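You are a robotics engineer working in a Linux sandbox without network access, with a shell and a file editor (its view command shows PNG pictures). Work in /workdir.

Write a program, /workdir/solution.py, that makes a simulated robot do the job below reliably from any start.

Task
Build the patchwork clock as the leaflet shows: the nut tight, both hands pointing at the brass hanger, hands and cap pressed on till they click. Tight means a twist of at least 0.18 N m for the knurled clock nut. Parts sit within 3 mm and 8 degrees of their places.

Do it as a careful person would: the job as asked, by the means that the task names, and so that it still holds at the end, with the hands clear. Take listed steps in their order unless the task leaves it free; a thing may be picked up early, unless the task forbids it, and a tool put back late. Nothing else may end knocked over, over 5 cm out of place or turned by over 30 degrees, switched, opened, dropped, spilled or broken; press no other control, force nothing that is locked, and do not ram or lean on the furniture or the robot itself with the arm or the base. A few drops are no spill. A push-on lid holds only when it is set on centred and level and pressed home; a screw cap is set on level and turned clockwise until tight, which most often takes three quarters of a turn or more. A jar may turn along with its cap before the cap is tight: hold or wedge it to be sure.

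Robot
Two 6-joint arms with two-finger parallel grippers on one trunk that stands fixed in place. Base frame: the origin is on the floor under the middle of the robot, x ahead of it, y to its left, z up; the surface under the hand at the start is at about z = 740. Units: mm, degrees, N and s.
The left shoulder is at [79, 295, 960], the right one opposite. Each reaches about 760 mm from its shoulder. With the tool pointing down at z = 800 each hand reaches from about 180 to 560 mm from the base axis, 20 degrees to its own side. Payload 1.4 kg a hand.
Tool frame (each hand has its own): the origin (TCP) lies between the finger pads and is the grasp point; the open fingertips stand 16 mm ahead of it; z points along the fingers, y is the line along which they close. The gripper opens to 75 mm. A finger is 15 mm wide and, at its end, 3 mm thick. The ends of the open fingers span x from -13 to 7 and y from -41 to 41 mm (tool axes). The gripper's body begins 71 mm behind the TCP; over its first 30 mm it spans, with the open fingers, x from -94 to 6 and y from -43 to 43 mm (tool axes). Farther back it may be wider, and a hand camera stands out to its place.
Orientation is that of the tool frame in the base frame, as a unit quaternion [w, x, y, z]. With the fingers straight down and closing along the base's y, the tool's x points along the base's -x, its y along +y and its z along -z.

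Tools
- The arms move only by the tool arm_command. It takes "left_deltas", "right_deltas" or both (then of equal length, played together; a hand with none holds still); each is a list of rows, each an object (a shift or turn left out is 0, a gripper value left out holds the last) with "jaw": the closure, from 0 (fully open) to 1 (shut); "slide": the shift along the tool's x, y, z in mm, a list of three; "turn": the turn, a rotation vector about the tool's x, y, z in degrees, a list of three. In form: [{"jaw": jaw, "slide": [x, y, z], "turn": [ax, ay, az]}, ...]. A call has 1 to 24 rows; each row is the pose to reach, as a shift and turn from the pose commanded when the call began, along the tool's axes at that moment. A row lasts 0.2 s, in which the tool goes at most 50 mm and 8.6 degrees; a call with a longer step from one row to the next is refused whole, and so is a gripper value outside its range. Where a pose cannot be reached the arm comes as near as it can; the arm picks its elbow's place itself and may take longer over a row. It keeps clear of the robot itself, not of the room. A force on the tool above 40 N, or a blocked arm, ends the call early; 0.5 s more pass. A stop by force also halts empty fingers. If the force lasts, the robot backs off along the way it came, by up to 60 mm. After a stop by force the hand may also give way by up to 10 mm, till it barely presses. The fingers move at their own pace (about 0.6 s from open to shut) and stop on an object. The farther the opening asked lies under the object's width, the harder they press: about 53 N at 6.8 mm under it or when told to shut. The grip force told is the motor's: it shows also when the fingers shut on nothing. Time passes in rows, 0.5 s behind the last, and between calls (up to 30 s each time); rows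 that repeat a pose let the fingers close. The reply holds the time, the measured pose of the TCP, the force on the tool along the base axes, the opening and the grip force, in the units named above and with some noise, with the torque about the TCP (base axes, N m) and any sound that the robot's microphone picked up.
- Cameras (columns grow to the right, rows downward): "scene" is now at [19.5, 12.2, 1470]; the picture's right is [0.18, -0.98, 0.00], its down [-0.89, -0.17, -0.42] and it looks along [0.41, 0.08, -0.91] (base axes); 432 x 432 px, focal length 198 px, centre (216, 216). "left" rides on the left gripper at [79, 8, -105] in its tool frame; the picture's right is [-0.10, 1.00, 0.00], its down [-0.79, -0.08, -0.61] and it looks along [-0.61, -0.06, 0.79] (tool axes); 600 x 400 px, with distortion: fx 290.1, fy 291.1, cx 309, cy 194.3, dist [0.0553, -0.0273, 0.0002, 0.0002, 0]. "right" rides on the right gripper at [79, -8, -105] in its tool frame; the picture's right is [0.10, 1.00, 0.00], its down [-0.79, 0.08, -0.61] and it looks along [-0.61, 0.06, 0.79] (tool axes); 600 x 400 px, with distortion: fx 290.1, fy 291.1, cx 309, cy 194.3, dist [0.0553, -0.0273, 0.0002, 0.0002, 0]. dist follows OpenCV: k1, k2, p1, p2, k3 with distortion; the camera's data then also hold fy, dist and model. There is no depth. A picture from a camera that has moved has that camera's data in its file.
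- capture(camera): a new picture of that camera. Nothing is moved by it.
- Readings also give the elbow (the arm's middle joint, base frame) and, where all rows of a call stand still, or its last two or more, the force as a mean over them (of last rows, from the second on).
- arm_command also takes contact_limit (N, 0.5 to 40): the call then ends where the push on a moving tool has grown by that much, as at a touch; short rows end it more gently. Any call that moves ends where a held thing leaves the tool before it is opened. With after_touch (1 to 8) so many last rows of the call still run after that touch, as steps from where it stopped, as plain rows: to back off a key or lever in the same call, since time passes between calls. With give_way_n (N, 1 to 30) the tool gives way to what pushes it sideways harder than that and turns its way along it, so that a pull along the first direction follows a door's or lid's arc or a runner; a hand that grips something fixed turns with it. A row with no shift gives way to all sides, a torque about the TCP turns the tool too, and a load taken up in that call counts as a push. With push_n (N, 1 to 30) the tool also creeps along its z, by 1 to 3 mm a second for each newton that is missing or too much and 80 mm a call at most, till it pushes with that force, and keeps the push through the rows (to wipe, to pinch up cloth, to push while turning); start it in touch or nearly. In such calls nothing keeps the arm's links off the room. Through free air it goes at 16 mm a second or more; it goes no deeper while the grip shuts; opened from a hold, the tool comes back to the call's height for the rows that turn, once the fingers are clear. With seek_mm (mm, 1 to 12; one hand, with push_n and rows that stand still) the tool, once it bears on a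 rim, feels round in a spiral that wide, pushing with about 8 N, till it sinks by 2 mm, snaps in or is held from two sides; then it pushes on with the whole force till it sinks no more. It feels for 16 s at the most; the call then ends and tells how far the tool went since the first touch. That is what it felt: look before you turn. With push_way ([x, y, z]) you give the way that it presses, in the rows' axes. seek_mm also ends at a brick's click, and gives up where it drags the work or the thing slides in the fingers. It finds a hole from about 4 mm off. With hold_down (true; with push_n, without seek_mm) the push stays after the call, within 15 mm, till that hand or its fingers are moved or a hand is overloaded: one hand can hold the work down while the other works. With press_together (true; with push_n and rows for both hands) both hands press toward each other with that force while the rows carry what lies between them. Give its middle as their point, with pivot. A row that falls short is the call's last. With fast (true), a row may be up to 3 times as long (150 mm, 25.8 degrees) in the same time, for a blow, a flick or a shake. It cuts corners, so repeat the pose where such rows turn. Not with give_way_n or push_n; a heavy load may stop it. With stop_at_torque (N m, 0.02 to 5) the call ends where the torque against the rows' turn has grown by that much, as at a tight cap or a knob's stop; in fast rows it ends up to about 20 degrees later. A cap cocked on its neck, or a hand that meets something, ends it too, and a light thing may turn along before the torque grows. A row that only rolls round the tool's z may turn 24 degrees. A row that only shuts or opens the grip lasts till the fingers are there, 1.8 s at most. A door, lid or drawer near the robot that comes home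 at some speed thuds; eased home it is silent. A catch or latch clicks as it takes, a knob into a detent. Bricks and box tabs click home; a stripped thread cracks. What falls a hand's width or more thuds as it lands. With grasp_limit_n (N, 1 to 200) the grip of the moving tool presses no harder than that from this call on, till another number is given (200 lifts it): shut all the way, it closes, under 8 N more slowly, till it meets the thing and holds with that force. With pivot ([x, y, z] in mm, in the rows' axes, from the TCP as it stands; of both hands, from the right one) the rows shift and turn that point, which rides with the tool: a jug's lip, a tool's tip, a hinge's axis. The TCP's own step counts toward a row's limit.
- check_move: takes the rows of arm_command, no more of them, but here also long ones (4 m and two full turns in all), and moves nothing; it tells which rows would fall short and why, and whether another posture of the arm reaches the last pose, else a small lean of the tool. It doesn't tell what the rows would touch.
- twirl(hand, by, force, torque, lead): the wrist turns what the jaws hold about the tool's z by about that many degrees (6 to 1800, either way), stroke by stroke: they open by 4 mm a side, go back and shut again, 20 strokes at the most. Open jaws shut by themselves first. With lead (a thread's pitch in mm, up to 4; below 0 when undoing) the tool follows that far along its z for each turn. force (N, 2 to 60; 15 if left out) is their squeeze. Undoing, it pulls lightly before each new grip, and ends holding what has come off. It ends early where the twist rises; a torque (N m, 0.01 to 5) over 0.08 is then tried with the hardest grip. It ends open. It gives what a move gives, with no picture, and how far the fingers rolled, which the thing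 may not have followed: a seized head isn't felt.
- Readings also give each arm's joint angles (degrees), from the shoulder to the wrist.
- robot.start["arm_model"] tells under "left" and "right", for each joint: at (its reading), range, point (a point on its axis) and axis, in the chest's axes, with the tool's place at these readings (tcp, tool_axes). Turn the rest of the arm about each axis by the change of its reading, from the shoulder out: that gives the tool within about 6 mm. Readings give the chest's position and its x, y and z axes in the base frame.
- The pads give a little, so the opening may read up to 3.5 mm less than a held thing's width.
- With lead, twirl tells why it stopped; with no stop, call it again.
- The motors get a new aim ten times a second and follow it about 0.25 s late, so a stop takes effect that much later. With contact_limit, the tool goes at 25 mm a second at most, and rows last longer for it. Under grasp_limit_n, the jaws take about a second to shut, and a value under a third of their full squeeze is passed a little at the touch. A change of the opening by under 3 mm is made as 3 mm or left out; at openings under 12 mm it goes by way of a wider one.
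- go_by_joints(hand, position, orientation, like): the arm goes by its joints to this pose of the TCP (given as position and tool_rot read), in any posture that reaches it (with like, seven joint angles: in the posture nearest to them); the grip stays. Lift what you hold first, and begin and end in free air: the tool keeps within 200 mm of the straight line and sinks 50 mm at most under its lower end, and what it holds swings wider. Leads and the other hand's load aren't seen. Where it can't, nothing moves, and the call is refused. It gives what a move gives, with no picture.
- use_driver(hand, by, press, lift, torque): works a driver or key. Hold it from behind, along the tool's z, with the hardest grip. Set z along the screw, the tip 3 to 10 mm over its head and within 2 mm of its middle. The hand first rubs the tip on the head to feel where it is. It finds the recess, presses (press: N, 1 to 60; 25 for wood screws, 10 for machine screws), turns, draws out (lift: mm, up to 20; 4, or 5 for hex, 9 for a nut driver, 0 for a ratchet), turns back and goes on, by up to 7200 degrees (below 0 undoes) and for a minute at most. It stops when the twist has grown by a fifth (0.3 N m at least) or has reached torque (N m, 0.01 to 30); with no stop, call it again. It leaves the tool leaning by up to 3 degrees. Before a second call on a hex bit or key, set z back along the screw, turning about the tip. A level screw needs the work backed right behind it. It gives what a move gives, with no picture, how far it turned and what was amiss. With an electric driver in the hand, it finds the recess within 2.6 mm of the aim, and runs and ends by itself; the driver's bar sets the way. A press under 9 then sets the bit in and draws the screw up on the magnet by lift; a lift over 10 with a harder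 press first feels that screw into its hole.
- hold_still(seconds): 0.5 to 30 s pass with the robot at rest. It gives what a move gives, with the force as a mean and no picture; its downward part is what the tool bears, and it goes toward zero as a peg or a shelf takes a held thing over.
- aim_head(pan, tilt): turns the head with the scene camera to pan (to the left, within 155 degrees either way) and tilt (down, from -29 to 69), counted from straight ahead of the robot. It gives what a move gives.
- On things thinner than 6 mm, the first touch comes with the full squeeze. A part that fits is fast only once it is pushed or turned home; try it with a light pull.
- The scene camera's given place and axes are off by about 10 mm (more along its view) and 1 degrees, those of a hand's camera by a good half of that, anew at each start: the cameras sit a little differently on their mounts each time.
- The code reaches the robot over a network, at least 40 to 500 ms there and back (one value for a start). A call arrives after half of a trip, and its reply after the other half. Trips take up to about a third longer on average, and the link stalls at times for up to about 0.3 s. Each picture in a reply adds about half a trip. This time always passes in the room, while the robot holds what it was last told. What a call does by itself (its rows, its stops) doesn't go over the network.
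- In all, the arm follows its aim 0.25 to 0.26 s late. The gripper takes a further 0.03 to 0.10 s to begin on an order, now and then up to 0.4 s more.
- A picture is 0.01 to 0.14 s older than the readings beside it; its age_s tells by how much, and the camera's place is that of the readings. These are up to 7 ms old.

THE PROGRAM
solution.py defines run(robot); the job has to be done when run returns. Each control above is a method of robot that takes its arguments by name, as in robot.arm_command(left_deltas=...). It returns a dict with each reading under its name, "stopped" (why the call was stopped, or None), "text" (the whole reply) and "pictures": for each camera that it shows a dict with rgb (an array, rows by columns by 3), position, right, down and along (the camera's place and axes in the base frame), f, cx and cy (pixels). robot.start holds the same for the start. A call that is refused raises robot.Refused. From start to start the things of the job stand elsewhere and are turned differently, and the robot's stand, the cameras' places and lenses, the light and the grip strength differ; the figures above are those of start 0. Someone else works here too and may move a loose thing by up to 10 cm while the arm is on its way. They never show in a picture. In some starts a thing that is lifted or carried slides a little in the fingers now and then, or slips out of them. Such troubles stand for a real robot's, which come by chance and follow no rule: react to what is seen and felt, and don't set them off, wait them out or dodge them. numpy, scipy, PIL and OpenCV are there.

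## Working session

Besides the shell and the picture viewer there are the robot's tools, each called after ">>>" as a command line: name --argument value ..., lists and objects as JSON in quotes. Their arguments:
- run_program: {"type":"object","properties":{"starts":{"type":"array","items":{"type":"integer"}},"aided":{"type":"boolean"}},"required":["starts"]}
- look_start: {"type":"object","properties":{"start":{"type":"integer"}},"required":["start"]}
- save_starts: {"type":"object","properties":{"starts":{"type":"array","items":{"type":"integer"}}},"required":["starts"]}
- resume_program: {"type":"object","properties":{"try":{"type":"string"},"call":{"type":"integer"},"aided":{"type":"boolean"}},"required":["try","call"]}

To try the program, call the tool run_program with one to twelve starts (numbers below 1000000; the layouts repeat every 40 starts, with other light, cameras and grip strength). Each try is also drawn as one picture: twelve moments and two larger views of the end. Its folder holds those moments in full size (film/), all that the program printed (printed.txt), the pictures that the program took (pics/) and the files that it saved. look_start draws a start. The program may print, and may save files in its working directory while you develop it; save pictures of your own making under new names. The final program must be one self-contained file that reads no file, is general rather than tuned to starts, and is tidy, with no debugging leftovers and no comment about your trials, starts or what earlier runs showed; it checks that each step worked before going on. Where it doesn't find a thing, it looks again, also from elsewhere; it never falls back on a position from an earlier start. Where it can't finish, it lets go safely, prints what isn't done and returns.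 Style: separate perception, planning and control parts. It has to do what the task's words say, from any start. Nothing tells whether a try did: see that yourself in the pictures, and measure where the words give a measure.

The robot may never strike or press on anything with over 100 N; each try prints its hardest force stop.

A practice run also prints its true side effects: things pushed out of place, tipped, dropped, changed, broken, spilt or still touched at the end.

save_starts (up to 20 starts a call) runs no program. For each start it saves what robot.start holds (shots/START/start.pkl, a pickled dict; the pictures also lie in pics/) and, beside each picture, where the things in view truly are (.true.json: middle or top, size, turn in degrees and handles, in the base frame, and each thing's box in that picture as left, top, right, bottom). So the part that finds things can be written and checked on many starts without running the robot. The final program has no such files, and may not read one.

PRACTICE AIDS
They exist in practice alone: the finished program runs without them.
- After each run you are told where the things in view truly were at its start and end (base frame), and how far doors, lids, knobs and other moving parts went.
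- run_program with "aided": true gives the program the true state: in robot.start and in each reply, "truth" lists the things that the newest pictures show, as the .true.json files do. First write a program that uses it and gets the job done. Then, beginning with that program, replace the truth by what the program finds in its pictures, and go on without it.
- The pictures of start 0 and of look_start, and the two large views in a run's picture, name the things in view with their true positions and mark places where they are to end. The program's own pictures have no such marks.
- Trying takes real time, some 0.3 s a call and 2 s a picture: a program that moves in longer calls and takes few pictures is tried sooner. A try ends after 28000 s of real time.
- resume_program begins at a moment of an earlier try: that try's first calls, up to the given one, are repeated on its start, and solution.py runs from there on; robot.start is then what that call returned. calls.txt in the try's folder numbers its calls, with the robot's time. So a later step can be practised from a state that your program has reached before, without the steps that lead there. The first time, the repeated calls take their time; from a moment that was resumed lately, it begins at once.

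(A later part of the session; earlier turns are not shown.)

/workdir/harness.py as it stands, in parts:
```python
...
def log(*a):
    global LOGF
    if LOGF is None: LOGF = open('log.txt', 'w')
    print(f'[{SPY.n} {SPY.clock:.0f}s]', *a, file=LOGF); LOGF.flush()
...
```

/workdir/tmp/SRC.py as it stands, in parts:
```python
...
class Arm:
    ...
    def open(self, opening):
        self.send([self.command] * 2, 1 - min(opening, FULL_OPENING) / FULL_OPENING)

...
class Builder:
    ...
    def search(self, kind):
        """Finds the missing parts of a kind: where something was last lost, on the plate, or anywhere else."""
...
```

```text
truly, at the end (base frame, mm): clock back plate middle [467.0, 170.0, 777.0], turned -97.0 degrees; red fabric petal middle [399.0, 178.0, 770.0], turned 81.0 degrees; yellow fabric petal middle [409.0, 204.0, 770.0], turned 51.0 degrees; green fabric petal middle [431.0, 221.0, 770.0], turned 21.0 degrees; blue fabric petal middle [445.0, 119.0, 770.0], turned 171.0 degrees; purple fabric petal middle [420.0, 129.0, 770.0], turned 141.0 degrees; pink fabric petal middle [501.0, 193.0, 770.0], turned -69.0 degrees; yellow fabric petal middle [495.0, 140.0, 770.0], turned -129.0 degrees; green fabric petal middle [473.0, 123.0, 770.0], turned -159.0 degrees; blue fabric petal middle [458.0, 225.0, 770.0], turned -9.0 degrees; purple fabric petal middle [483.0, 214.0, 770.0], turned -38.0 degrees; pink fabric petal middle [402.0, 151.0, 770.0], turned 111.0 degrees; centre medallion middle [452.0, 173.0, 780.0], turned -141.0 degrees; clock shaft cap middle [377.0, -111.0, 745.0], turned 19.0 degrees
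the plate is not where it was; trying again
the plate is not where it was; trying again
the green petal is no longer there; trying again
the left arm stopped: stopped in row 10 (left hand): the held thing left the tool; the commanded pose is now the measured one; trying again
the pink petal is no longer there; trying again
the hour hand does not seem to sit in its place; trying again
the hour hand does not seem to sit in its place; trying again
the hour hand does not seem to sit in its place; trying again
the hour hand does not seem to sit in its place; trying again
the hour hand does not seem to sit in its place; trying again
the hour hand does not seem to sit in its place; trying again
something is in the way of the left hand; trying again
something is in the way of the left hand; trying again
something is in the way of the left hand; trying again
something is in the way of the left hand; trying again
something is in the way of the left hand; trying again
something is in the way of the left hand; trying again
something is in the way of the left hand; trying again
something is in the way of the left hand; trying again
something is in the way of the left hand; trying again
stopping: there is no headway with the cap
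not done: cap {'hour': -4.3, 'minu': 0.8}
s": deltas}, **options)
  File "solution.py", line 2508, in call
    if s.n > s.limit: raise RuntimeError('call limit')
                      ^^^^^^^^^^^^^^^^^^^^^^^^^^^^^^^^
RuntimeError: call limit

calls 1701 clock 3834.0 cpu 174

start 15: the program ran to its end; ended at 1397 s after 525 calls; force stops 0; side effects: none; picture: runs/036_start15/film.png
truly, at the start (base frame, mm): clock back plate middle [545.0, 125.0, 777.0], turned -90.0 degrees; red fabric petal middle [536.0, -337.0, 746.0], turned 44.0 degrees; green fabric petal middle [444.0, -274.0, 746.0], turned 56.0 degrees; blue fabric petal middle [564.0, 330.0, 746.0], turned 125.0 degrees; purple fabric petal middle [355.0, 98.0, 746.0], turned 15.0 degrees; pink fabric petal middle [524.0, -72.0, 746.0], turned -107.0 degrees; red fabric petal middle [510.0, 504.0, 746.0], turned -142.0 degrees; yellow fabric petal middle [695.0, -25.0, 746.0], turned 113.0 degrees; green fabric petal middle [451.0, 291.0, 746.0], turned -123.0 degrees; blue fabric petal middle [591.0, -147.0, 746.0], turned -59.0 degrees; purple fabric petal middle [367.0, -8.0, 746.0], turned -102.0 degrees; pink fabric petal middle [692.0, 317.0, 746.0], turned 155.0 degrees; centre medallion middle [351.0, 392.0, 744.0], turned 86.0 degrees; knurled clock nut middle [372.0, 201.0, 744.0], turned -2.0 degrees; short hour hand middle [388.0, -98.0, 743.0], turned 160.0 degrees; long minute hand middle [513.0, -220.0, 743.0], turned 7.0 degrees
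truly, at the end (base frame, mm): clock back plate middle [494.0, 134.0, 777.0], turned -80.0 degrees; red fabric petal middle [427.0, 122.0, 770.0], turned 99.0 degrees; yellow fabric petal middle [429.0, 150.0, 770.0], turned 69.0 degrees; green fabric petal middle [444.0, -274.0, 746.0], turned 56.0 degrees; blue fabric petal middle [564.0, 330.0, 746.0], turned 125.0 degrees; purple fabric petal middle [355.0, 98.0, 746.0], turned 15.0 degrees; pink fabric petal middle [524.0, -72.0, 746.0], turned -107.0 degrees; red fabric petal middle [532.0, 141.0, 770.0], turned -80.0 degrees; yellow fabric petal middle [695.0, -25.0, 746.0], turned 113.0 degrees; green fabric petal middle [451.0, 291.0, 746.0], turned -123.0 degrees; blue fabric petal middle [480.0, -139.0, 746.0], turned 7.0 degrees; purple fabric petal middle [367.0, -8.0, 746.0], turned -102.0 degrees; pink fabric petal middle [692.0, 317.0, 746.0], turned 155.0 degrees; centre medallion middle [351.0, 392.0, 744.0], turned 86.0 degrees; knurled clock nut middle [372.0, 201.0, 744.0], turned -2.0 degrees; short hour hand middle [388.0, -98.0, 743.0], turned 160.0 degrees
the yellow petal is out of reach; trying again
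the yellow petal is out of reach; trying again
the yellow petal is out of reach; trying again
the yellow petal is out of reach; trying again
the yellow petal is out of reach; trying again
the yellow petal is out of reach; trying again
the yellow petal is out of reach; trying again
the yellow petal is out of reach; trying again
the yellow petal is out of reach; trying again
the yellow petal is out of reach; trying again
the yellow petal is out of reach; trying again
the yellow petal is out of reach; trying again
the yellow petal is out of reach; trying again
the yellow petal is out of reach; trying again
the yellow petal is out of reach; trying again
the yellow petal is out of reach; trying again
stopping: there is no headway with the yellow petal
not done: yellow petal, green petal, blue petal, purple petal, pink petal, medallion, nut, hour hand, minute hand, cap {}
calls 525 clock 1397.1 cpu 111
```

```bash
cd /workdir; cat lg; cat fails.py; cat show.py; cat zoom.py; ls runs/036_start0 | head -30; du -sh runs/036_start0
```

```text
#!/bin/bash
# lg run pattern [from] : filtered log
f=$(ls -d /workdir/runs/$1*|head -1)/log.txt
awk -F'[[ ]' -v a=${3:-0} -v b=${4:-99999} '($2+0>=a && $2+0<=b) || !/^\[/' $f | grep -E "$2" | sed -E "s/array\(|np.float64\(|'|\)//g; s/ +/ /g" | cut -c1-${W:-170}
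"""fails.py run pattern : the 'on seat' lines leading to each trouble"""
import sys,glob,re
for d in sorted(glob.glob(f'/workdir/runs/{sys.argv[1]}*')):
    L=open(d+'/log.txt').read().splitlines()
    for i,l in enumerate(L):
        if 'TROUBLE' in l and re.search(sys.argv[2],l):
            j=i
            while j>0 and 'FIT_' not in L[j]: j-=1
            print('==',d[-11:],l[:90])
            out=[x for x in L[j:i] if re.search('on seat|sink left',x)]+[x for x in L[j:i] if re.search(' fit .*petal',x)][-1:]
            k=int(sys.argv[3]) if len(sys.argv)>3 else 8
            for x in (out if len(out)<=k else out[:3]+out[3-k:]): print('   ',re.sub(r' +',' ',re.sub(r' \d+s\]',']',x)).replace('on seat','')[:120])
"""show.py run call[,call..] : pictures side by side"""
from dev import *
R=replies(sys.argv[1]);ns=[int(n) for n in sys.argv[2].split(',')]
mont([cv2.imdecode(list(R[n]['pictures'].values())[0]['rgb'],1)[...,::-1].copy() for n in ns],min(len(ns),int(sys.argv[4]) if len(sys.argv)>4 else 2),'tmp/a.png',float(sys.argv[3]) if len(sys.argv)>3 else 1)
"""zoom.py run:call[,call] ... [-l colour] : crops round the fingers, optionally with a likeness map"""
from dev import *
args=sys.argv[1:];col=None;box=(200,90,440,290)
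if '-l' in args: i=args.index('-l');col=args[i+1];del args[i:i+2]
if '-b' in args: i=args.index('-b');box=eval(args[i+1]);del args[i:i+2]
ims=[];sc=400/(box[2]-box[0])
for a in args:
    run,ns=a.split(':');R=replies(run)
    for n in map(int,ns.split(',')):
        while not R[n].get('pictures'): n+=1
        b=state_before(run,max(n,min(checkpoints(run))));side=list(R[n]['pictures'])[0];v=view_of(b.arms[side=='right'],R[n])
        cut=lambda im:cv2.resize(np.ascontiguousarray(im[box[1]:box[3],box[0]:box[2]]),None,fx=sc,fy=sc,interpolation=cv2.INTER_CUBIC)
        im=cut((np.clip(v.rgb/1.3,0,1)**.7*255).astype(np.uint8)[...,::-1]);cv2.putText(im,f'{run[4:]} {n}',(3,14),0,.5,(0,0,255));ims.append(im)
        if col: ims.append(cut(np.dstack([(v.likeness(col)*255).astype(np.uint8)]*3)))
while len(ims)%4: ims.append(ims[0]*0)
cv2.imwrite('tmp/a.png',np.vstack([np.hstack(ims[k:k+4]) for k in range(0,len(ims),4)]))
calls.txt
film
film.png
log.txt
pics
printed.txt
replies.pkl
solution.py
state_1005.pkl
state_1020.pkl
state_1047.pkl
state_111.pkl
state_1150.pkl
state_1173.pkl
state_1201.pkl
state_1228.pkl
state_1256.pkl
state_134.pkl
state_1346.pkl
state_1364.pkl
state_1425.pkl
state_1454.pkl
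state_1477.pkl
state_1512.pkl
state_153.pkl
state_168.pkl
state_182.pkl
state_199.pkl
state_224.pkl
state_236.pkl
259M	runs/036_start0
```

View /workdir/runs/036_start0/film.png

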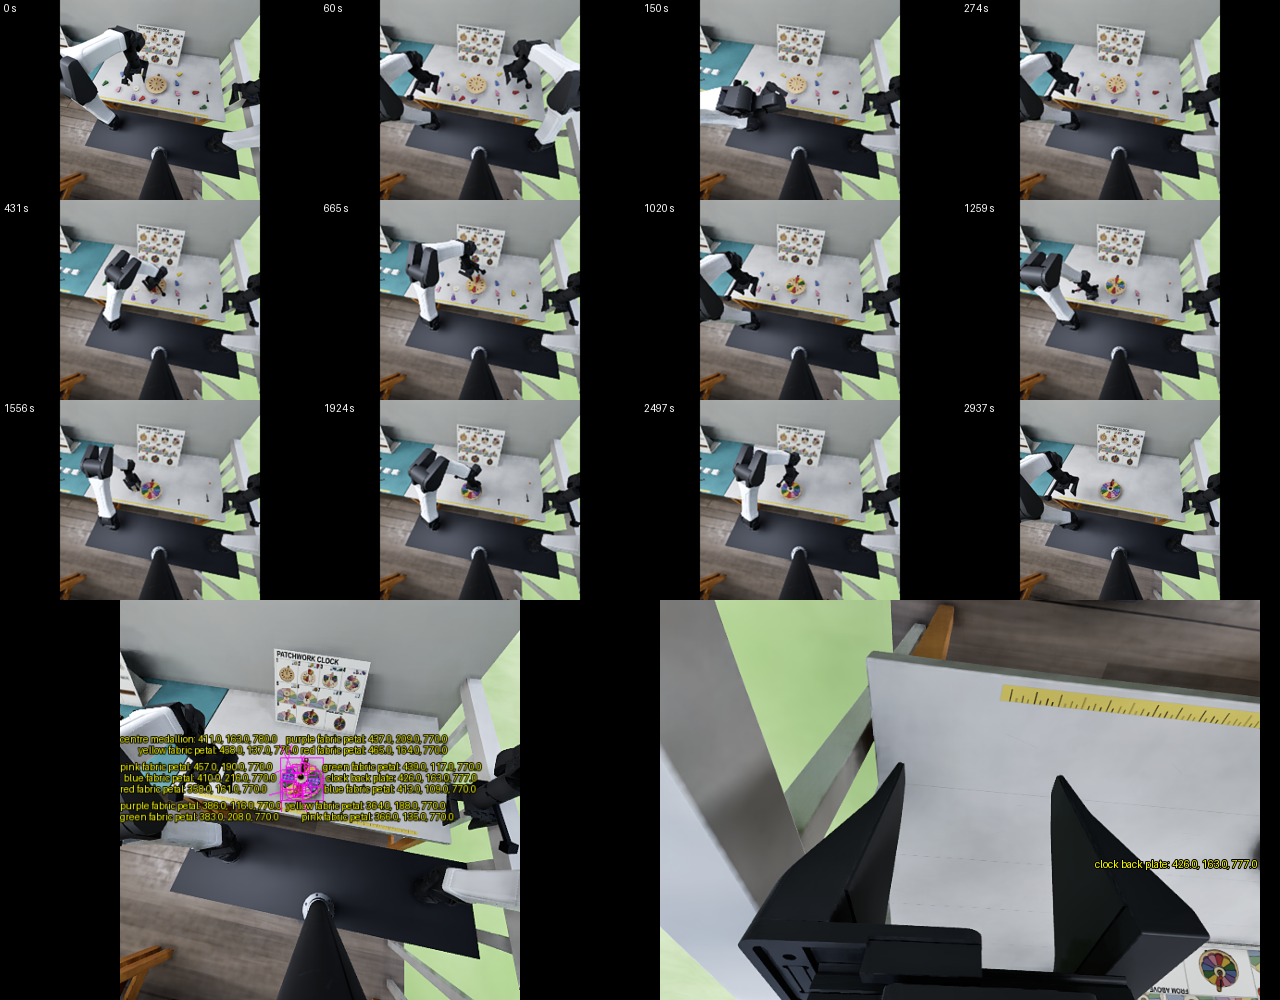

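```bash
cd /workdir; cat > tl.py <<'E'
"""tl.py RUN [starts]: timeline of each start"""
import sys,glob,re
for d in sorted(glob.glob(f'/workdir/runs/{sys.argv[1]}*'),key=lambda d:int(d.split('start')[1])):
    if len(sys.argv)>2 and d.split('start')[1] not in sys.argv[2].split(','): continue
    out=[];strokes=0
    for l in open(d+'/log.txt'):
        m=re.match(r'\[(\d+) \d+s\] (.*)',l)
        if not m: continue
        n,t=m.groups();t=t.strip()
        if t.startswith('STROKE'): strokes+=1
        e=None
        if t.startswith('PLAN') and 'None' not in t[:12]:
            k=re.search(r"'([a-z ]+)', '(\w)",t);e=k[1][:3]+k[2].upper()+('>' if 'RELAY' in t else '')
        elif t.startswith('TROUBLE'): e='!'+' '.join(t.split()[2:3])
        elif re.match(r'(TIGHTEN|PRESS_ON|SET_HAND|SLIDE_PLATE|SEARCH|REVIEW_PLATE)',t): e=t.split()[0][:6]
        if e:
            if strokes: out.append(f'({strokes})');strokes=0
            out.append(f'{n}:{e}' if e[0]!='!' else e)
    print(d.split('start')[1],' '.join(out),n,'\n')
E
python tl.py 036
```

```text
0 73:redL (4) 111:redR> 134:redL (2) 168:yelL (3) 199:yelR> 224:yelR !sight_plate 251:REVIEW 260:SEARCH 268:yelR !sight_plate 295:REVIEW 304:SEARCH 313:yelR> 334:yelL (3) 365:greR (3) 397:greL> 421:greL (23) 493:bluR> 516:bluL (4) 549:bluL> 571:bluL (13) 621:purL (2) 651:purL (4) 682:pinL (6) 721:pinL (4) 756:REVIEW 763:SLIDE_ 774:REVIEW 780:medL 822:nutL 855:TIGHTE !twist !grip_on_shaft 999:REVIEW 1005:TIGHTE !twist 1020:houL (24) !pass_step 1132:REVIEW 1140:SEARCH 1150:houL (1) 1201:minR> 1228:minL (25) !pass_step 1330:REVIEW 1338:SEARCH 1346:minL (10) 1410:SET_HA 1425:capR> 1454:capL 1512 

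1 75:redL (1) 101:redR (1) 127:yelR !sight_plate 160:REVIEW 169:SEARCH 177:yelR (3) 209:yelL> 233:yelL (10) 277:greR (3) 307:greR> 327:greR (4) 357:bluL (4) 391:bluR (2) 421:purR (24) !find_rib 495:REVIEW 501:SEARCH 507:purR> 527:purL (3) 558:purL> 578:purL (2) 606:pinL (3) 633:pinR> 654:pinR (4) 691:REVIEW 697:SLIDE_ 707:REVIEW 715:medL 750:nutL 787:TIGHTE !grip_on_shaft 924:REVIEW 930:TIGHTE !twist 946:houR (24) !pass_step 1033:REVIEW 1042:SEARCH 1049:houR (1) 1096:minR 1144:PRESS_ !poise 1159:REVIEW 1167:PRESS_ !poise 1182:REVIEW 1190:PRESS_ !poise 1205:REVIEW 1213:PRESS_ !poise 1228:REVIEW 1236:PRESS_ !poise 1251:REVIEW 1259:PRESS_ !poise 1274:REVIEW 1282:PRESS_ !poise 1297:REVIEW 1305:PRESS_ !poise 1330 

2 73:redR (1) 101:redL (3) 133:yelL (5) 167:yelR (3) 200:greL (11) 255:greL> 276:greR (3) 308:bluR (24) !find_rib 384:REVIEW 392:SEARCH 399:bluL (24) !find_rib 479:REVIEW 485:SEARCH 492:bluL (24) !find_rib 575:REVIEW 581:SEARCH 588:bluR !pick 603:REVIEW 611:SEARCH 618:bluL> !poise 638:REVIEW 644:SEARCH 651:bluR (13) 704:bluL> 733:bluR (10) 779:purL (24) !find_rib 863:REVIEW 870:SEARCH 877:purL (5) 913:purR> !poise 932:REVIEW 942:SEARCH !travel 946:REVIEW !travel 946:REVIEW !travel 946:REVIEW !travel 946:REVIEW !travel 946:REVIEW !travel 946:REVIEW !travel 946:REVIEW !travel 946:REVIEW !travel 946:REVIEW !travel 946:REVIEW !travel 946:REVIEW !travel 946:REVIEW !travel 946:REVIEW !travel 946:REVIEW !travel !travel !travel !travel !travel 946 

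3 72:SLIDE_ 86:REVIEW 93:redL (1) 118:redR> 141:redL (2) 174:yelL (3) 202:yelR> 227:yelL (2) 257:greL (6) 295:greR> 317:greL (2) 349:bluR> 371:bluL (4) 404:bluL (18) 465:purL (2) 492:purL (3) 523:pinL> 544:pinL (4) 574:pinR> 601:pinL (3) 637:REVIEW 644:SLIDE_ 655:REVIEW 662:medL 696:nutL (1) 739:TIGHTE !twist 865:houR> 894:houL (5) 959:PRESS_ 980:SET_HA 993:SET_HA 1007:SET_HA 1020:SET_HA 1032:SET_HA 1045:SET_HA 1065 

4 72:redL (1) 100:redL> 123:redL (4) 155:yelL (9) !sight_plate 206:REVIEW 214:SEARCH 221:yelL (24) !find_rib 277:REVIEW 284:SEARCH 292:yelL (1) 321:yelR (5) !sight_plate 368:REVIEW 378:SEARCH 385:yelL (24) !find_rib 462:REVIEW 469:SEARCH 477:yelR (8) 521:greR (5) 558:greL !sight_part 562:greL (3) 591:bluL> 613:bluR (5) 651:bluR> 672:bluR> 694:bluL (24) !find_rib 780:REVIEW 787:SEARCH 795:bluL !sight_part 800:SEARCH 809:bluL (4) 842:purL (1) 867:purL> !sight_part 871:SEARCH 880:purL> !sight_part 886:SEARCH 895:purR> 916:purL !sight_part 921:SEARCH 929:purL !sight_part 934:SEARCH 942:purL (2) 976:pinL (24) !find_rib 1055:REVIEW 1062:SEARCH 1069:pinL (24) !find_rib 1152:REVIEW 1159:SEARCH 1166:pinL (6) 1209:pinR (24) !find_rib 1292:REVIEW 1300:SEARCH 1308:pinL> 1334:pinL (5) 1376:REVIEW 1382:medL (5) 1429:nutL 1465:TIGHTE !twist 1598:houR> 1625:houL 1701 

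5 73:redL (2) 102:redR (2) 130:yelR (4) 162:yelL> 191:yelR (2) 223:greR (4) 253:greL (2) 288:bluL (4) 327:bluR> 357:bluR (4) 390:purR (2) 418:purL> 441:purL (8) 481:pinL (24) !find_rib 558:REVIEW 565:SEARCH 572:pinR (24) !find_rib 651:REVIEW 660:SEARCH 669:purR> !sight_part 671:SEARCH 679:SEARCH 688:pinR (4) 726:pinL (24) !find_rib 810:REVIEW 817:SEARCH 825:pinL> 850:pinL (24) !find_rib 925:REVIEW 931:SEARCH 939:pinL (3) 970:REVIEW 976:SLIDE_ 991:REVIEW 1000:medL (3) 1044:nutL (3) 1099:TIGHTE !twist !twist 1235:houR> 1263:houL (13) !fit_on_shaft 1372:REVIEW 1378:SEARCH 1385:houL (27) !pass_step 1501:REVIEW 1507:SEARCH 1514:houL !pick 1520:houL (24) !pass_step 1606:REVIEW 1613:SEARCH 1620:houL 1701 

6 74:redL !poise 95:REVIEW 102:SEARCH 110:redL (1) 138:redR> !sight_part 143:redR> 163:redL (1) 193:yelL (2) 222:yelR> 251:yelR (3) 279:greL (2) 313:greL (1) 338:bluR (2) 368:bluL (2) 399:purL (5) 433:purL (3) 468:pinL (3) 497:pinR> 523:pinL (2) 558:REVIEW 564:SLIDE_ 578:REVIEW 585:medL 619:nutL 652:TIGHTE !grip_on_shaft 771:REVIEW 777:TIGHTE !twist 795:houR> 824:houL (21) !sight_plate 945:REVIEW 952:SEARCH 961:houL (27) !pass_step 1063:REVIEW 1070:SEARCH 1079:houL (5) 1152:PRESS_ 1171:minR> 1200:minL (24) !pass_step 1287:REVIEW 1295:SEARCH 1303:minR> 1329:minL (2) 1377:capR> 1412:capL 1480 

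8 148:redR (2) 174:redL (24) !find_rib 257:REVIEW 264:SEARCH 271:redL (1) 298:yelL (3) 329:yelL (2) 362:greL (2) 394:greL> 417:greL (21) 481:bluL (3) 511:bluL> 535:bluL (2) 565:purL (1) 590:purL (2) 620:pinL (24) !find_rib 699:REVIEW 706:SEARCH 714:pinR> 742:pinL (4) 777:pinL (24) !find_rib 856:REVIEW 863:SEARCH 870:pinL> !sight_part 872:pinL> !sight_part 875:pinL> !poise 894:REVIEW 901:SEARCH 908:pinL> !sight_part 910:pinL> 931:pinL (2) 959:REVIEW 965:SLIDE_ 979:REVIEW 986:medL 1020:nutL 1053:TIGHTE !twist 1184:houR> 1222:houL (24) !pass_step 1315:REVIEW 1322:SEARCH 1330:houL (26) !pass_step 1427:REVIEW 1434:SEARCH 1442:houL (26) !pass_step 1541:REVIEW 1548:SEARCH 1558:houL (10) 1624:minR> 1651:minL 1701 

9 73:redR (1) 103:redL> 127:redL (1) 151:yelR !pick 157:yelR !sight_part 159:yelR (2) 185:yelL> 208:yelL (4) 240:greL (2) 267:greR> 297:greR (2) 327:bluL (5) 370:bluR> 400:bluR (5) 433:purL (4) 467:purR (3) 502:pinR (3) 532:pinL> 558:pinL (24) !find_rib 636:REVIEW 644:SEARCH 652:pinL (11) 701:REVIEW 710:SLIDE_ 722:REVIEW 729:medL (2) 775:nutL (8) 827:TIGHTE !grip_on_shaft 947:REVIEW 954:TIGHTE !twist 980:houR (1) 1024:PRESS_ 1054:minR !poise 1076:REVIEW 1087:SEARCH 1095:minR !line 1102:REVIEW 1112:minR !step 1129:REVIEW 1139:SEARCH 1147:minR !line 1154:REVIEW 1163:minR (26) !measure 1274:REVIEW 1282:SEARCH 1290:minR 1323:capR> 1356:capL !poise 1378:REVIEW 1385:SEARCH 1393:capR> 1414:SEARCH 1420:capL !poise 1442:REVIEW 1449:SEARCH 1457:capL !poise 1479:REVIEW 1486:SEARCH 1494:capL !poise 1516:REVIEW 1522:SEARCH 1530:capL !poise 1552:REVIEW 1559:SEARCH 1567:capL !poise 1601:REVIEW 1607:SEARCH 1615:capL !poise 1646 

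10 75:redR 76:redL> 99:redL (24) !find_rib 180:REVIEW 186:SEARCH 194:redL (13) 243:redR> 269:redR (4) 300:yelL (8) 341:yelL> 365:yelL 389:greR (3) 424:greR> 444:greR (4) 476:bluR (4) 510:bluL (17) 570:purL (5) 604:purR> 626:purL (3) 664:pinR (22) 742:pinL> 767:pinL !sight_part 770:SEARCH 776:pinL (13) 830:REVIEW 836:SLIDE_ 848:REVIEW 855:medL 893:nutL 926:TIGHTE !twist 1058:houR> 1094:houL (35) !pass_step 1233:REVIEW 1240:SEARCH 1248:houL (24) !pass_step 1356:REVIEW 1362:SEARCH 1370:houL (25) !pass_step 1467:REVIEW 1473:SEARCH 1482:houL (24) !pass_step 1574:REVIEW 1581:SEARCH 1590:houL (24) !pass_step 1684:REVIEW 1691:SEARCH 1700:houL 1701 

12 73:redR> 95:redL (2) 126:redL> 146:redL (1) 170:yelL (6) !sight_plate 218:REVIEW 225:SEARCH 232:yelL> 252:yelL (6) !sight_plate 295:REVIEW 302:SEARCH 309:yelL (5) 344:yelR> 370:yelL (4) 406:greL !sight_part 409:SEARCH 419:greL !travel 440:REVIEW 446:SEARCH 452:greL> 470:SEARCH 476:greL (2) 506:greL (3) 535:bluL (6) 576:bluL> 603:bluL (5) 637:purL (12) 685:purL 686:purL> 705:purL (3) 733:pinL !sight_part 736:SEARCH 742:pinL (6) 777:pinR> 806:pinL (4) 843:REVIEW 849:medL (4) 896:nutL (1) 937:TIGHTE !twist 1060:houR> 1089:houL (9) 1174:PRESS_ !press_on 1192:REVIEW 1198:SET_HA !set_hand 1210:REVIEW 1217:SET_HA !set_hand 1232:REVIEW 1239:SET_HA !set_hand 1252:REVIEW 1259:SET_HA !set_hand 1272:REVIEW 1279:SET_HA !set_hand 1292:REVIEW 1299:minR> 1325:minL 1377:capL !poise 1396:REVIEW 1403:SEARCH 1412:capL !poise 1434:REVIEW 1442:SEARCH 1451:capL !poise 1473:REVIEW 1481:SEARCH 1490:capL !poise 1512:REVIEW 1519:SEARCH 1527:capL !poise 1549:REVIEW 1556:SEARCH 1565:capL !poise 1587:REVIEW 1594:SEARCH 1603:capL !poise 1625:REVIEW 1632:SEARCH 1641:capL !poise 1663:REVIEW 1669:SEARCH 1677:capL !poise 1701 

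15 73:SLIDE_ 90:REVIEW 97:redR (1) 125:redL> 154:redL (1) 180:bluR> 202:yelL (3) !carry 238:REVIEW 245:SEARCH !carry 254:REVIEW 263:SEARCH !carry 272:REVIEW 282:SEARCH !carry 291:REVIEW 301:SEARCH !carry 310:REVIEW 320:SEARCH !carry 329:REVIEW 339:SEARCH !carry 348:REVIEW 358:SEARCH !carry 367:REVIEW 377:SEARCH !carry 386:REVIEW 395:SEARCH !carry 403:REVIEW 413:SEARCH !carry 422:REVIEW 432:SEARCH !carry 441:REVIEW 451:SEARCH !carry 460:REVIEW 470:SEARCH !carry 479:REVIEW 489:SEARCH !carry 498:REVIEW 508:SEARCH !carry 525 
```

```bash
cd /workdir; W=150 ./lg 036_start8 "PLAN|TROUBLE|on seat|STROKE|sink left|  hold" 174 260 | head -120
```

```text
[174 421s] PLAN (red petal, left, lean, 35, exact, True, cramp 0, from, [579.21, 402.5 , 740. ], to, [460.38, 181.54, 763.5 ], seat, q, [ 17., 55., -1
[190 457s] hold [-0.07 0.98 -1.51] rv[1.75 0.21 0.79] ag 0.97 w 58.1
[195 468s] hold [ 0.01 0.74 -1.63] rv[1.4 0.23 0.5 ] ag 0.94 w 58.1
[195 468s] on seat [-0.07 1.84 27.45] rv[ 0.14 -0.14 0.31] TRUE [-0.1 2. 27. ] 1 tilt 2
[197 472s] sink left 4.56 [0.37 0.67 5.95] rv[ 0.48 -0.08 -0.05]
[198 472s] hold [ 0.02 0.95 -1.67] rv[1.3 0.32 0.49] ag 0.91 w 58.1
[198 472s] on seat [-1.47 1.28 6.33] rv[ 0.57 -0.17 -0.24] TRUE [-1.1 2.1 6. ] 1 tilt 2
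[198 472s] STROKE from [-1.47 1.26 0.94] to [ 1.53 -1.29] handy [ 0.92 -0.39]
[200 475s] hold [-0.04 1.37 -1.5 ] rv[1.48 0.29 0.56] ag 0.93 w 58.1
[200 475s] on seat [ 0.82 -0.69 5.4 ] rv[ 0.38 -0.04 0.07] TRUE [ 0.7 -0.1 5. ] 1 tilt 2
[200 475s] STROKE from [ 0.82 -0.69 0.01] to [-1.96 0.42] handy [ 0.93 -0.38]
[202 477s] hold [-0.02 1.25 -1.53] rv[1.39 0.35 0.56] ag 0.94 w 58.1
[202 477s] on seat [ 0.26 -0.75 5.23] rv[ 0.44 -0.02 -0.01] TRUE [ 0.7 -0.1 5. ] 1 tilt 2
[202 477s] STROKE from [ 0.26 -0.75 -0.17] to [-0.48 1.94] handy [ 0.92 -0.38]
[204 479s] hold [ 0. 1.13 -1.6 ] rv[1.39 0.29 0.61] ag 0.97 w 58.1
[204 479s] on seat [ 0.06 -0.65 5.25] rv[ 0.41 -0. -0.1 ] TRUE [ 0.7 -0.1 5. ] 1 tilt 2
[204 479s] STROKE from [ 0.06 -0.65 -0.15] to [-0.48 1.94] handy [ 0.92 -0.38]
[206 481s] hold [ 0.01 1.12 -1.6 ] rv[1.37 0.3 0.46] ag 0.95 w 58.1
[206 481s] on seat [-0.07 -0.58 5.23] rv[ 0.4 -0.23 -0.1 ] TRUE [0.8 0.9 5. ] 1 tilt 2
[206 481s] STROKE from [-0.07 -0.59 -0.16] to [-0.21 1.99] handy [ 0.92 -0.39]
[208 483s] hold [ 0.01 1.12 -1.6 ] rv[1.41 0.32 0.58] ag 0.95 w 58.1
[208 483s] on seat [-0.17 -0.56 5.22] rv[ 0.36 -0.37 -0.31] TRUE [-0.2 1. 5. ] 1 tilt 2
[208 483s] STROKE from [-0.17 -0.58 -0.16] to [0.07 2. ] handy [ 0.92 -0.39]
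[210 485s] hold [-0.01 1.24 -1.56] rv[1.46 0.29 0.67] ag 0.96 w 58.1
[210 485s] on seat [-0.13 -0.53 5.39] rv[ 0.53 -0.45 -0.84] TRUE [-0.2 0.3 5. ] 0 tilt 2
[210 485s] STROKE from [-0.13 -0.58 0.02] to [0.07 2. ] handy [ 0.92 -0.39]
[212 488s] hold [-0. 1.05 -1.64] rv[1.46 0.27 0.76] ag 0.93 w 58.1
[212 488s] on seat [ 0.01 -0.11 5.77] rv[ 0.89 -0.61 -1.48] TRUE [-0.1 1.3 6. ] 0 tilt 3
[212 488s] STROKE from [ 0.01 -0.21 0.41] to [-0.21 1.99] handy [ 0.92 -0.4 ]
[214 490s] hold [-0.03 1.22 -1.56] rv[1.5 0.3 0.67] ag 0.93 w 58.1
[214 490s] on seat [-0.05 -0.28 5.69] rv[ 0.91 -0.66 -1.5 ] TRUE [-0.1 1.3 6. ] 0 tilt 3
[214 490s] STROKE from [-0.05 -0.38 0.33] to [0.07 2. ] handy [ 0.92 -0.4 ]
[216 492s] hold [-0.01 1.16 -1.6 ] rv[1.5 0.29 0.72] ag 0.95 w 58.1
[216 492s] on seat [-0.16 -0.2 5.76] rv[ 0.88 -0.74 -1.58] TRUE [-0.1 1.3 6. ] 0 tilt 3
[216 492s] STROKE from [-0.17 -0.3 0.4 ] to [1.53 1.29] handy [ 0.91 -0.4 ]
[218 494s] hold [ 0.02 1.06 -1.65] rv[1.43 0.29 0.65] ag 0.94 w 58.1
[218 494s] on seat [-0. -0.07 5.85] rv[ 1.15 -0.92 -1.63] TRUE [-0.1 1.3 6. ] 0 tilt 3
[218 494s] STROKE from [-0. -0.18 0.51] to [-0.21 1.99] handy [ 0.91 -0.41]
[220 497s] hold [-0. 1.17 -1.6 ] rv[1.52 0.27 0.84] ag 0.95 w 58.1
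[220 497s] on seat [ 0.05 -0.26 5.74] rv[ 1.1 -0.89 -1.87] TRUE [-0. 0.7 6. ] -1 tilt 3
[220 497s] STROKE from [ 0.04 -0.38 0.4 ] to [0.07 2. ] handy [ 0.91 -0.41]
[222 499s] hold [ 0.01 1.19 -1.6 ] rv[1.57 0.27 0.59] ag 0.96 w 58.1
[222 499s] on seat [-0.01 -0.27 5.75] rv[ 1.03 -0.92 -1.63] TRUE [-0. 0.7 6. ] -1 tilt 3
[222 499s] STROKE from [-0.01 -0.37 0.41] to [0.07 2. ] handy [ 0.91 -0.41]
[224 501s] hold [-0.01 1.29 -1.55] rv[1.59 0.29 0.64] ag 0.96 w 58.1
[224 501s] on seat [-0.07 -0.36 5.7 ] rv[ 1.01 -0.96 -1.7 ] TRUE [-1. 0.8 6. ] -1 tilt 3
[224 501s] STROKE from [-0.08 -0.47 0.36] to [0.07 2. ] handy [ 0.91 -0.41]
[226 503s] hold [-0. 1.23 -1.6 ] rv[1.58 0.25 0.52] ag 0.95 w 58.1
[226 503s] on seat [-0.14 -0.3 5.74] rv[ 1.03 -0.94 -1.61] TRUE [-1. 0.8 6. ] -1 tilt 3
[226 503s] STROKE from [-0.14 -0.4 0.4 ] to [1.53 1.29] handy [ 0.91 -0.41]
[228 506s] hold [ 0.03 1.16 -1.64] rv[1.58 0.27 0.31] ag 0.96 w 58.1
[228 506s] on seat [-0.01 -0.22 5.81] rv[ 1.04 -1.02 -1.37] TRUE [-0. 0.7 6. ] -1 tilt 3
[228 506s] STROKE from [-0.02 -0.31 0.47] to [0.07 2. ] handy [ 0.91 -0.41]
[230 508s] hold [ 0.04 1.31 -1.57] rv[1.61 0.31 0.11] ag 0.96 w 58.1
[230 508s] on seat [ 0.06 -0.39 5.72] rv[ 1.06 -1.09 -1.2 ] TRUE [-0. 0.7 6. ] -1 tilt 3
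[230 508s] STROKE from [ 0.06 -0.47 0.39] to [0.07 2. ] handy [ 0.91 -0.41]
[232 510s] hold [ 0.02 1.22 -1.6 ] rv[1.61 0.32 0.28] ag 0.96 w 58.1
[232 510s] on seat [ 0.06 -0.3 5.75] rv[ 1.14 -1.14 -1.45] TRUE [-0. 0.7 6. ] -1 tilt 3
[232 510s] STROKE from [ 0.06 -0.4 0.42] to [0.07 2. ] handy [ 0.91 -0.41]
[234 512s] hold [ 0.01 1.23 -1.6 ] rv[1.63 0.3 0.36] ag 0.95 w 58.1
[234 512s] on seat [-0. -0.33 5.72] rv[ 1.12 -1.14 -1.55] TRUE [-0. 0.7 6. ] -1 tilt 3
[234 512s] STROKE from [-0.01 -0.43 0.39] to [0.07 2. ] handy [ 0.91 -0.41]
[236 515s] hold [ 0.01 1.27 -1.57] rv[1.68 0.3 0.55] ag 0.96 w 58.1
[236 515s] on seat [-0.08 -0.38 5.68] rv[ 1.06 -1.17 -1.77] TRUE [-0. 0.7 6. ] -1 tilt 3
[236 515s] STROKE from [-0.08 -0.5 0.35] to [0.07 2. ] handy [ 0.91 -0.41]
[238 517s] hold [ 0.01 1.22 -1.61] rv[1.64 0.29 0.38] ag 0.96 w 58.1
[238 517s] on seat [-0.13 -0.33 5.72] rv[ 1.1 -1.22 -1.6 ] TRUE [-1. 0.8 6. ] -1 tilt 3
[238 517s] STROKE from [-0.13 -0.43 0.4 ] to [0.07 2. ] handy [ 0.91 -0.41]
[240 519s] hold [ 0.04 1.26 -1.59] rv[1.71 0.31 0.37] ag 0.97 w 58.1
[240 519s] on seat [-0.22 -0.35 5.71] rv[ 1.03 -1.27 -1.62] TRUE [-1. 0.8 6. ] -1 tilt 3
[240 519s] STROKE from [-0.22 -0.45 0.4 ] to [1.53 1.29] handy [ 0.91 -0.41]
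[242 521s] hold [ 0.03 1.21 -1.62] rv[1.67 0.3 0.2 ] ag 0.95 w 58.1
[242 521s] on seat [-0.11 -0.29 5.76] rv[ 1.09 -1.32 -1.43] TRUE [-1. 0.8 6. ] -1 tilt 3
[242 521s] STROKE from [-0.12 -0.38 0.44] to [0.07 2. ] handy [ 0.91 -0.41]
[244 523s] hold [-0. 1.26 -1.6 ] rv[1.66 0.29 0.36] ag 0.95 w 58.1
[244 523s] on seat [-0. -0.35 5.73] rv[ 1.11 -1.33 -1.59] TRUE [-0. 0.7 6. ] -1 tilt 3
[244 523s] STROKE from [-0. -0.45 0.42] to [0.07 2. ] handy [ 0.91 -0.41]
[245 526s] TROUBLE in find_rib the red petal does not go onto its rib
[251 541s] sink left 5.38 [246.15 -2.83 -21.33] rv[ -0.02 -0.04 -12.21]
 hold, view = self.hold, self.hold.arm.look(
```

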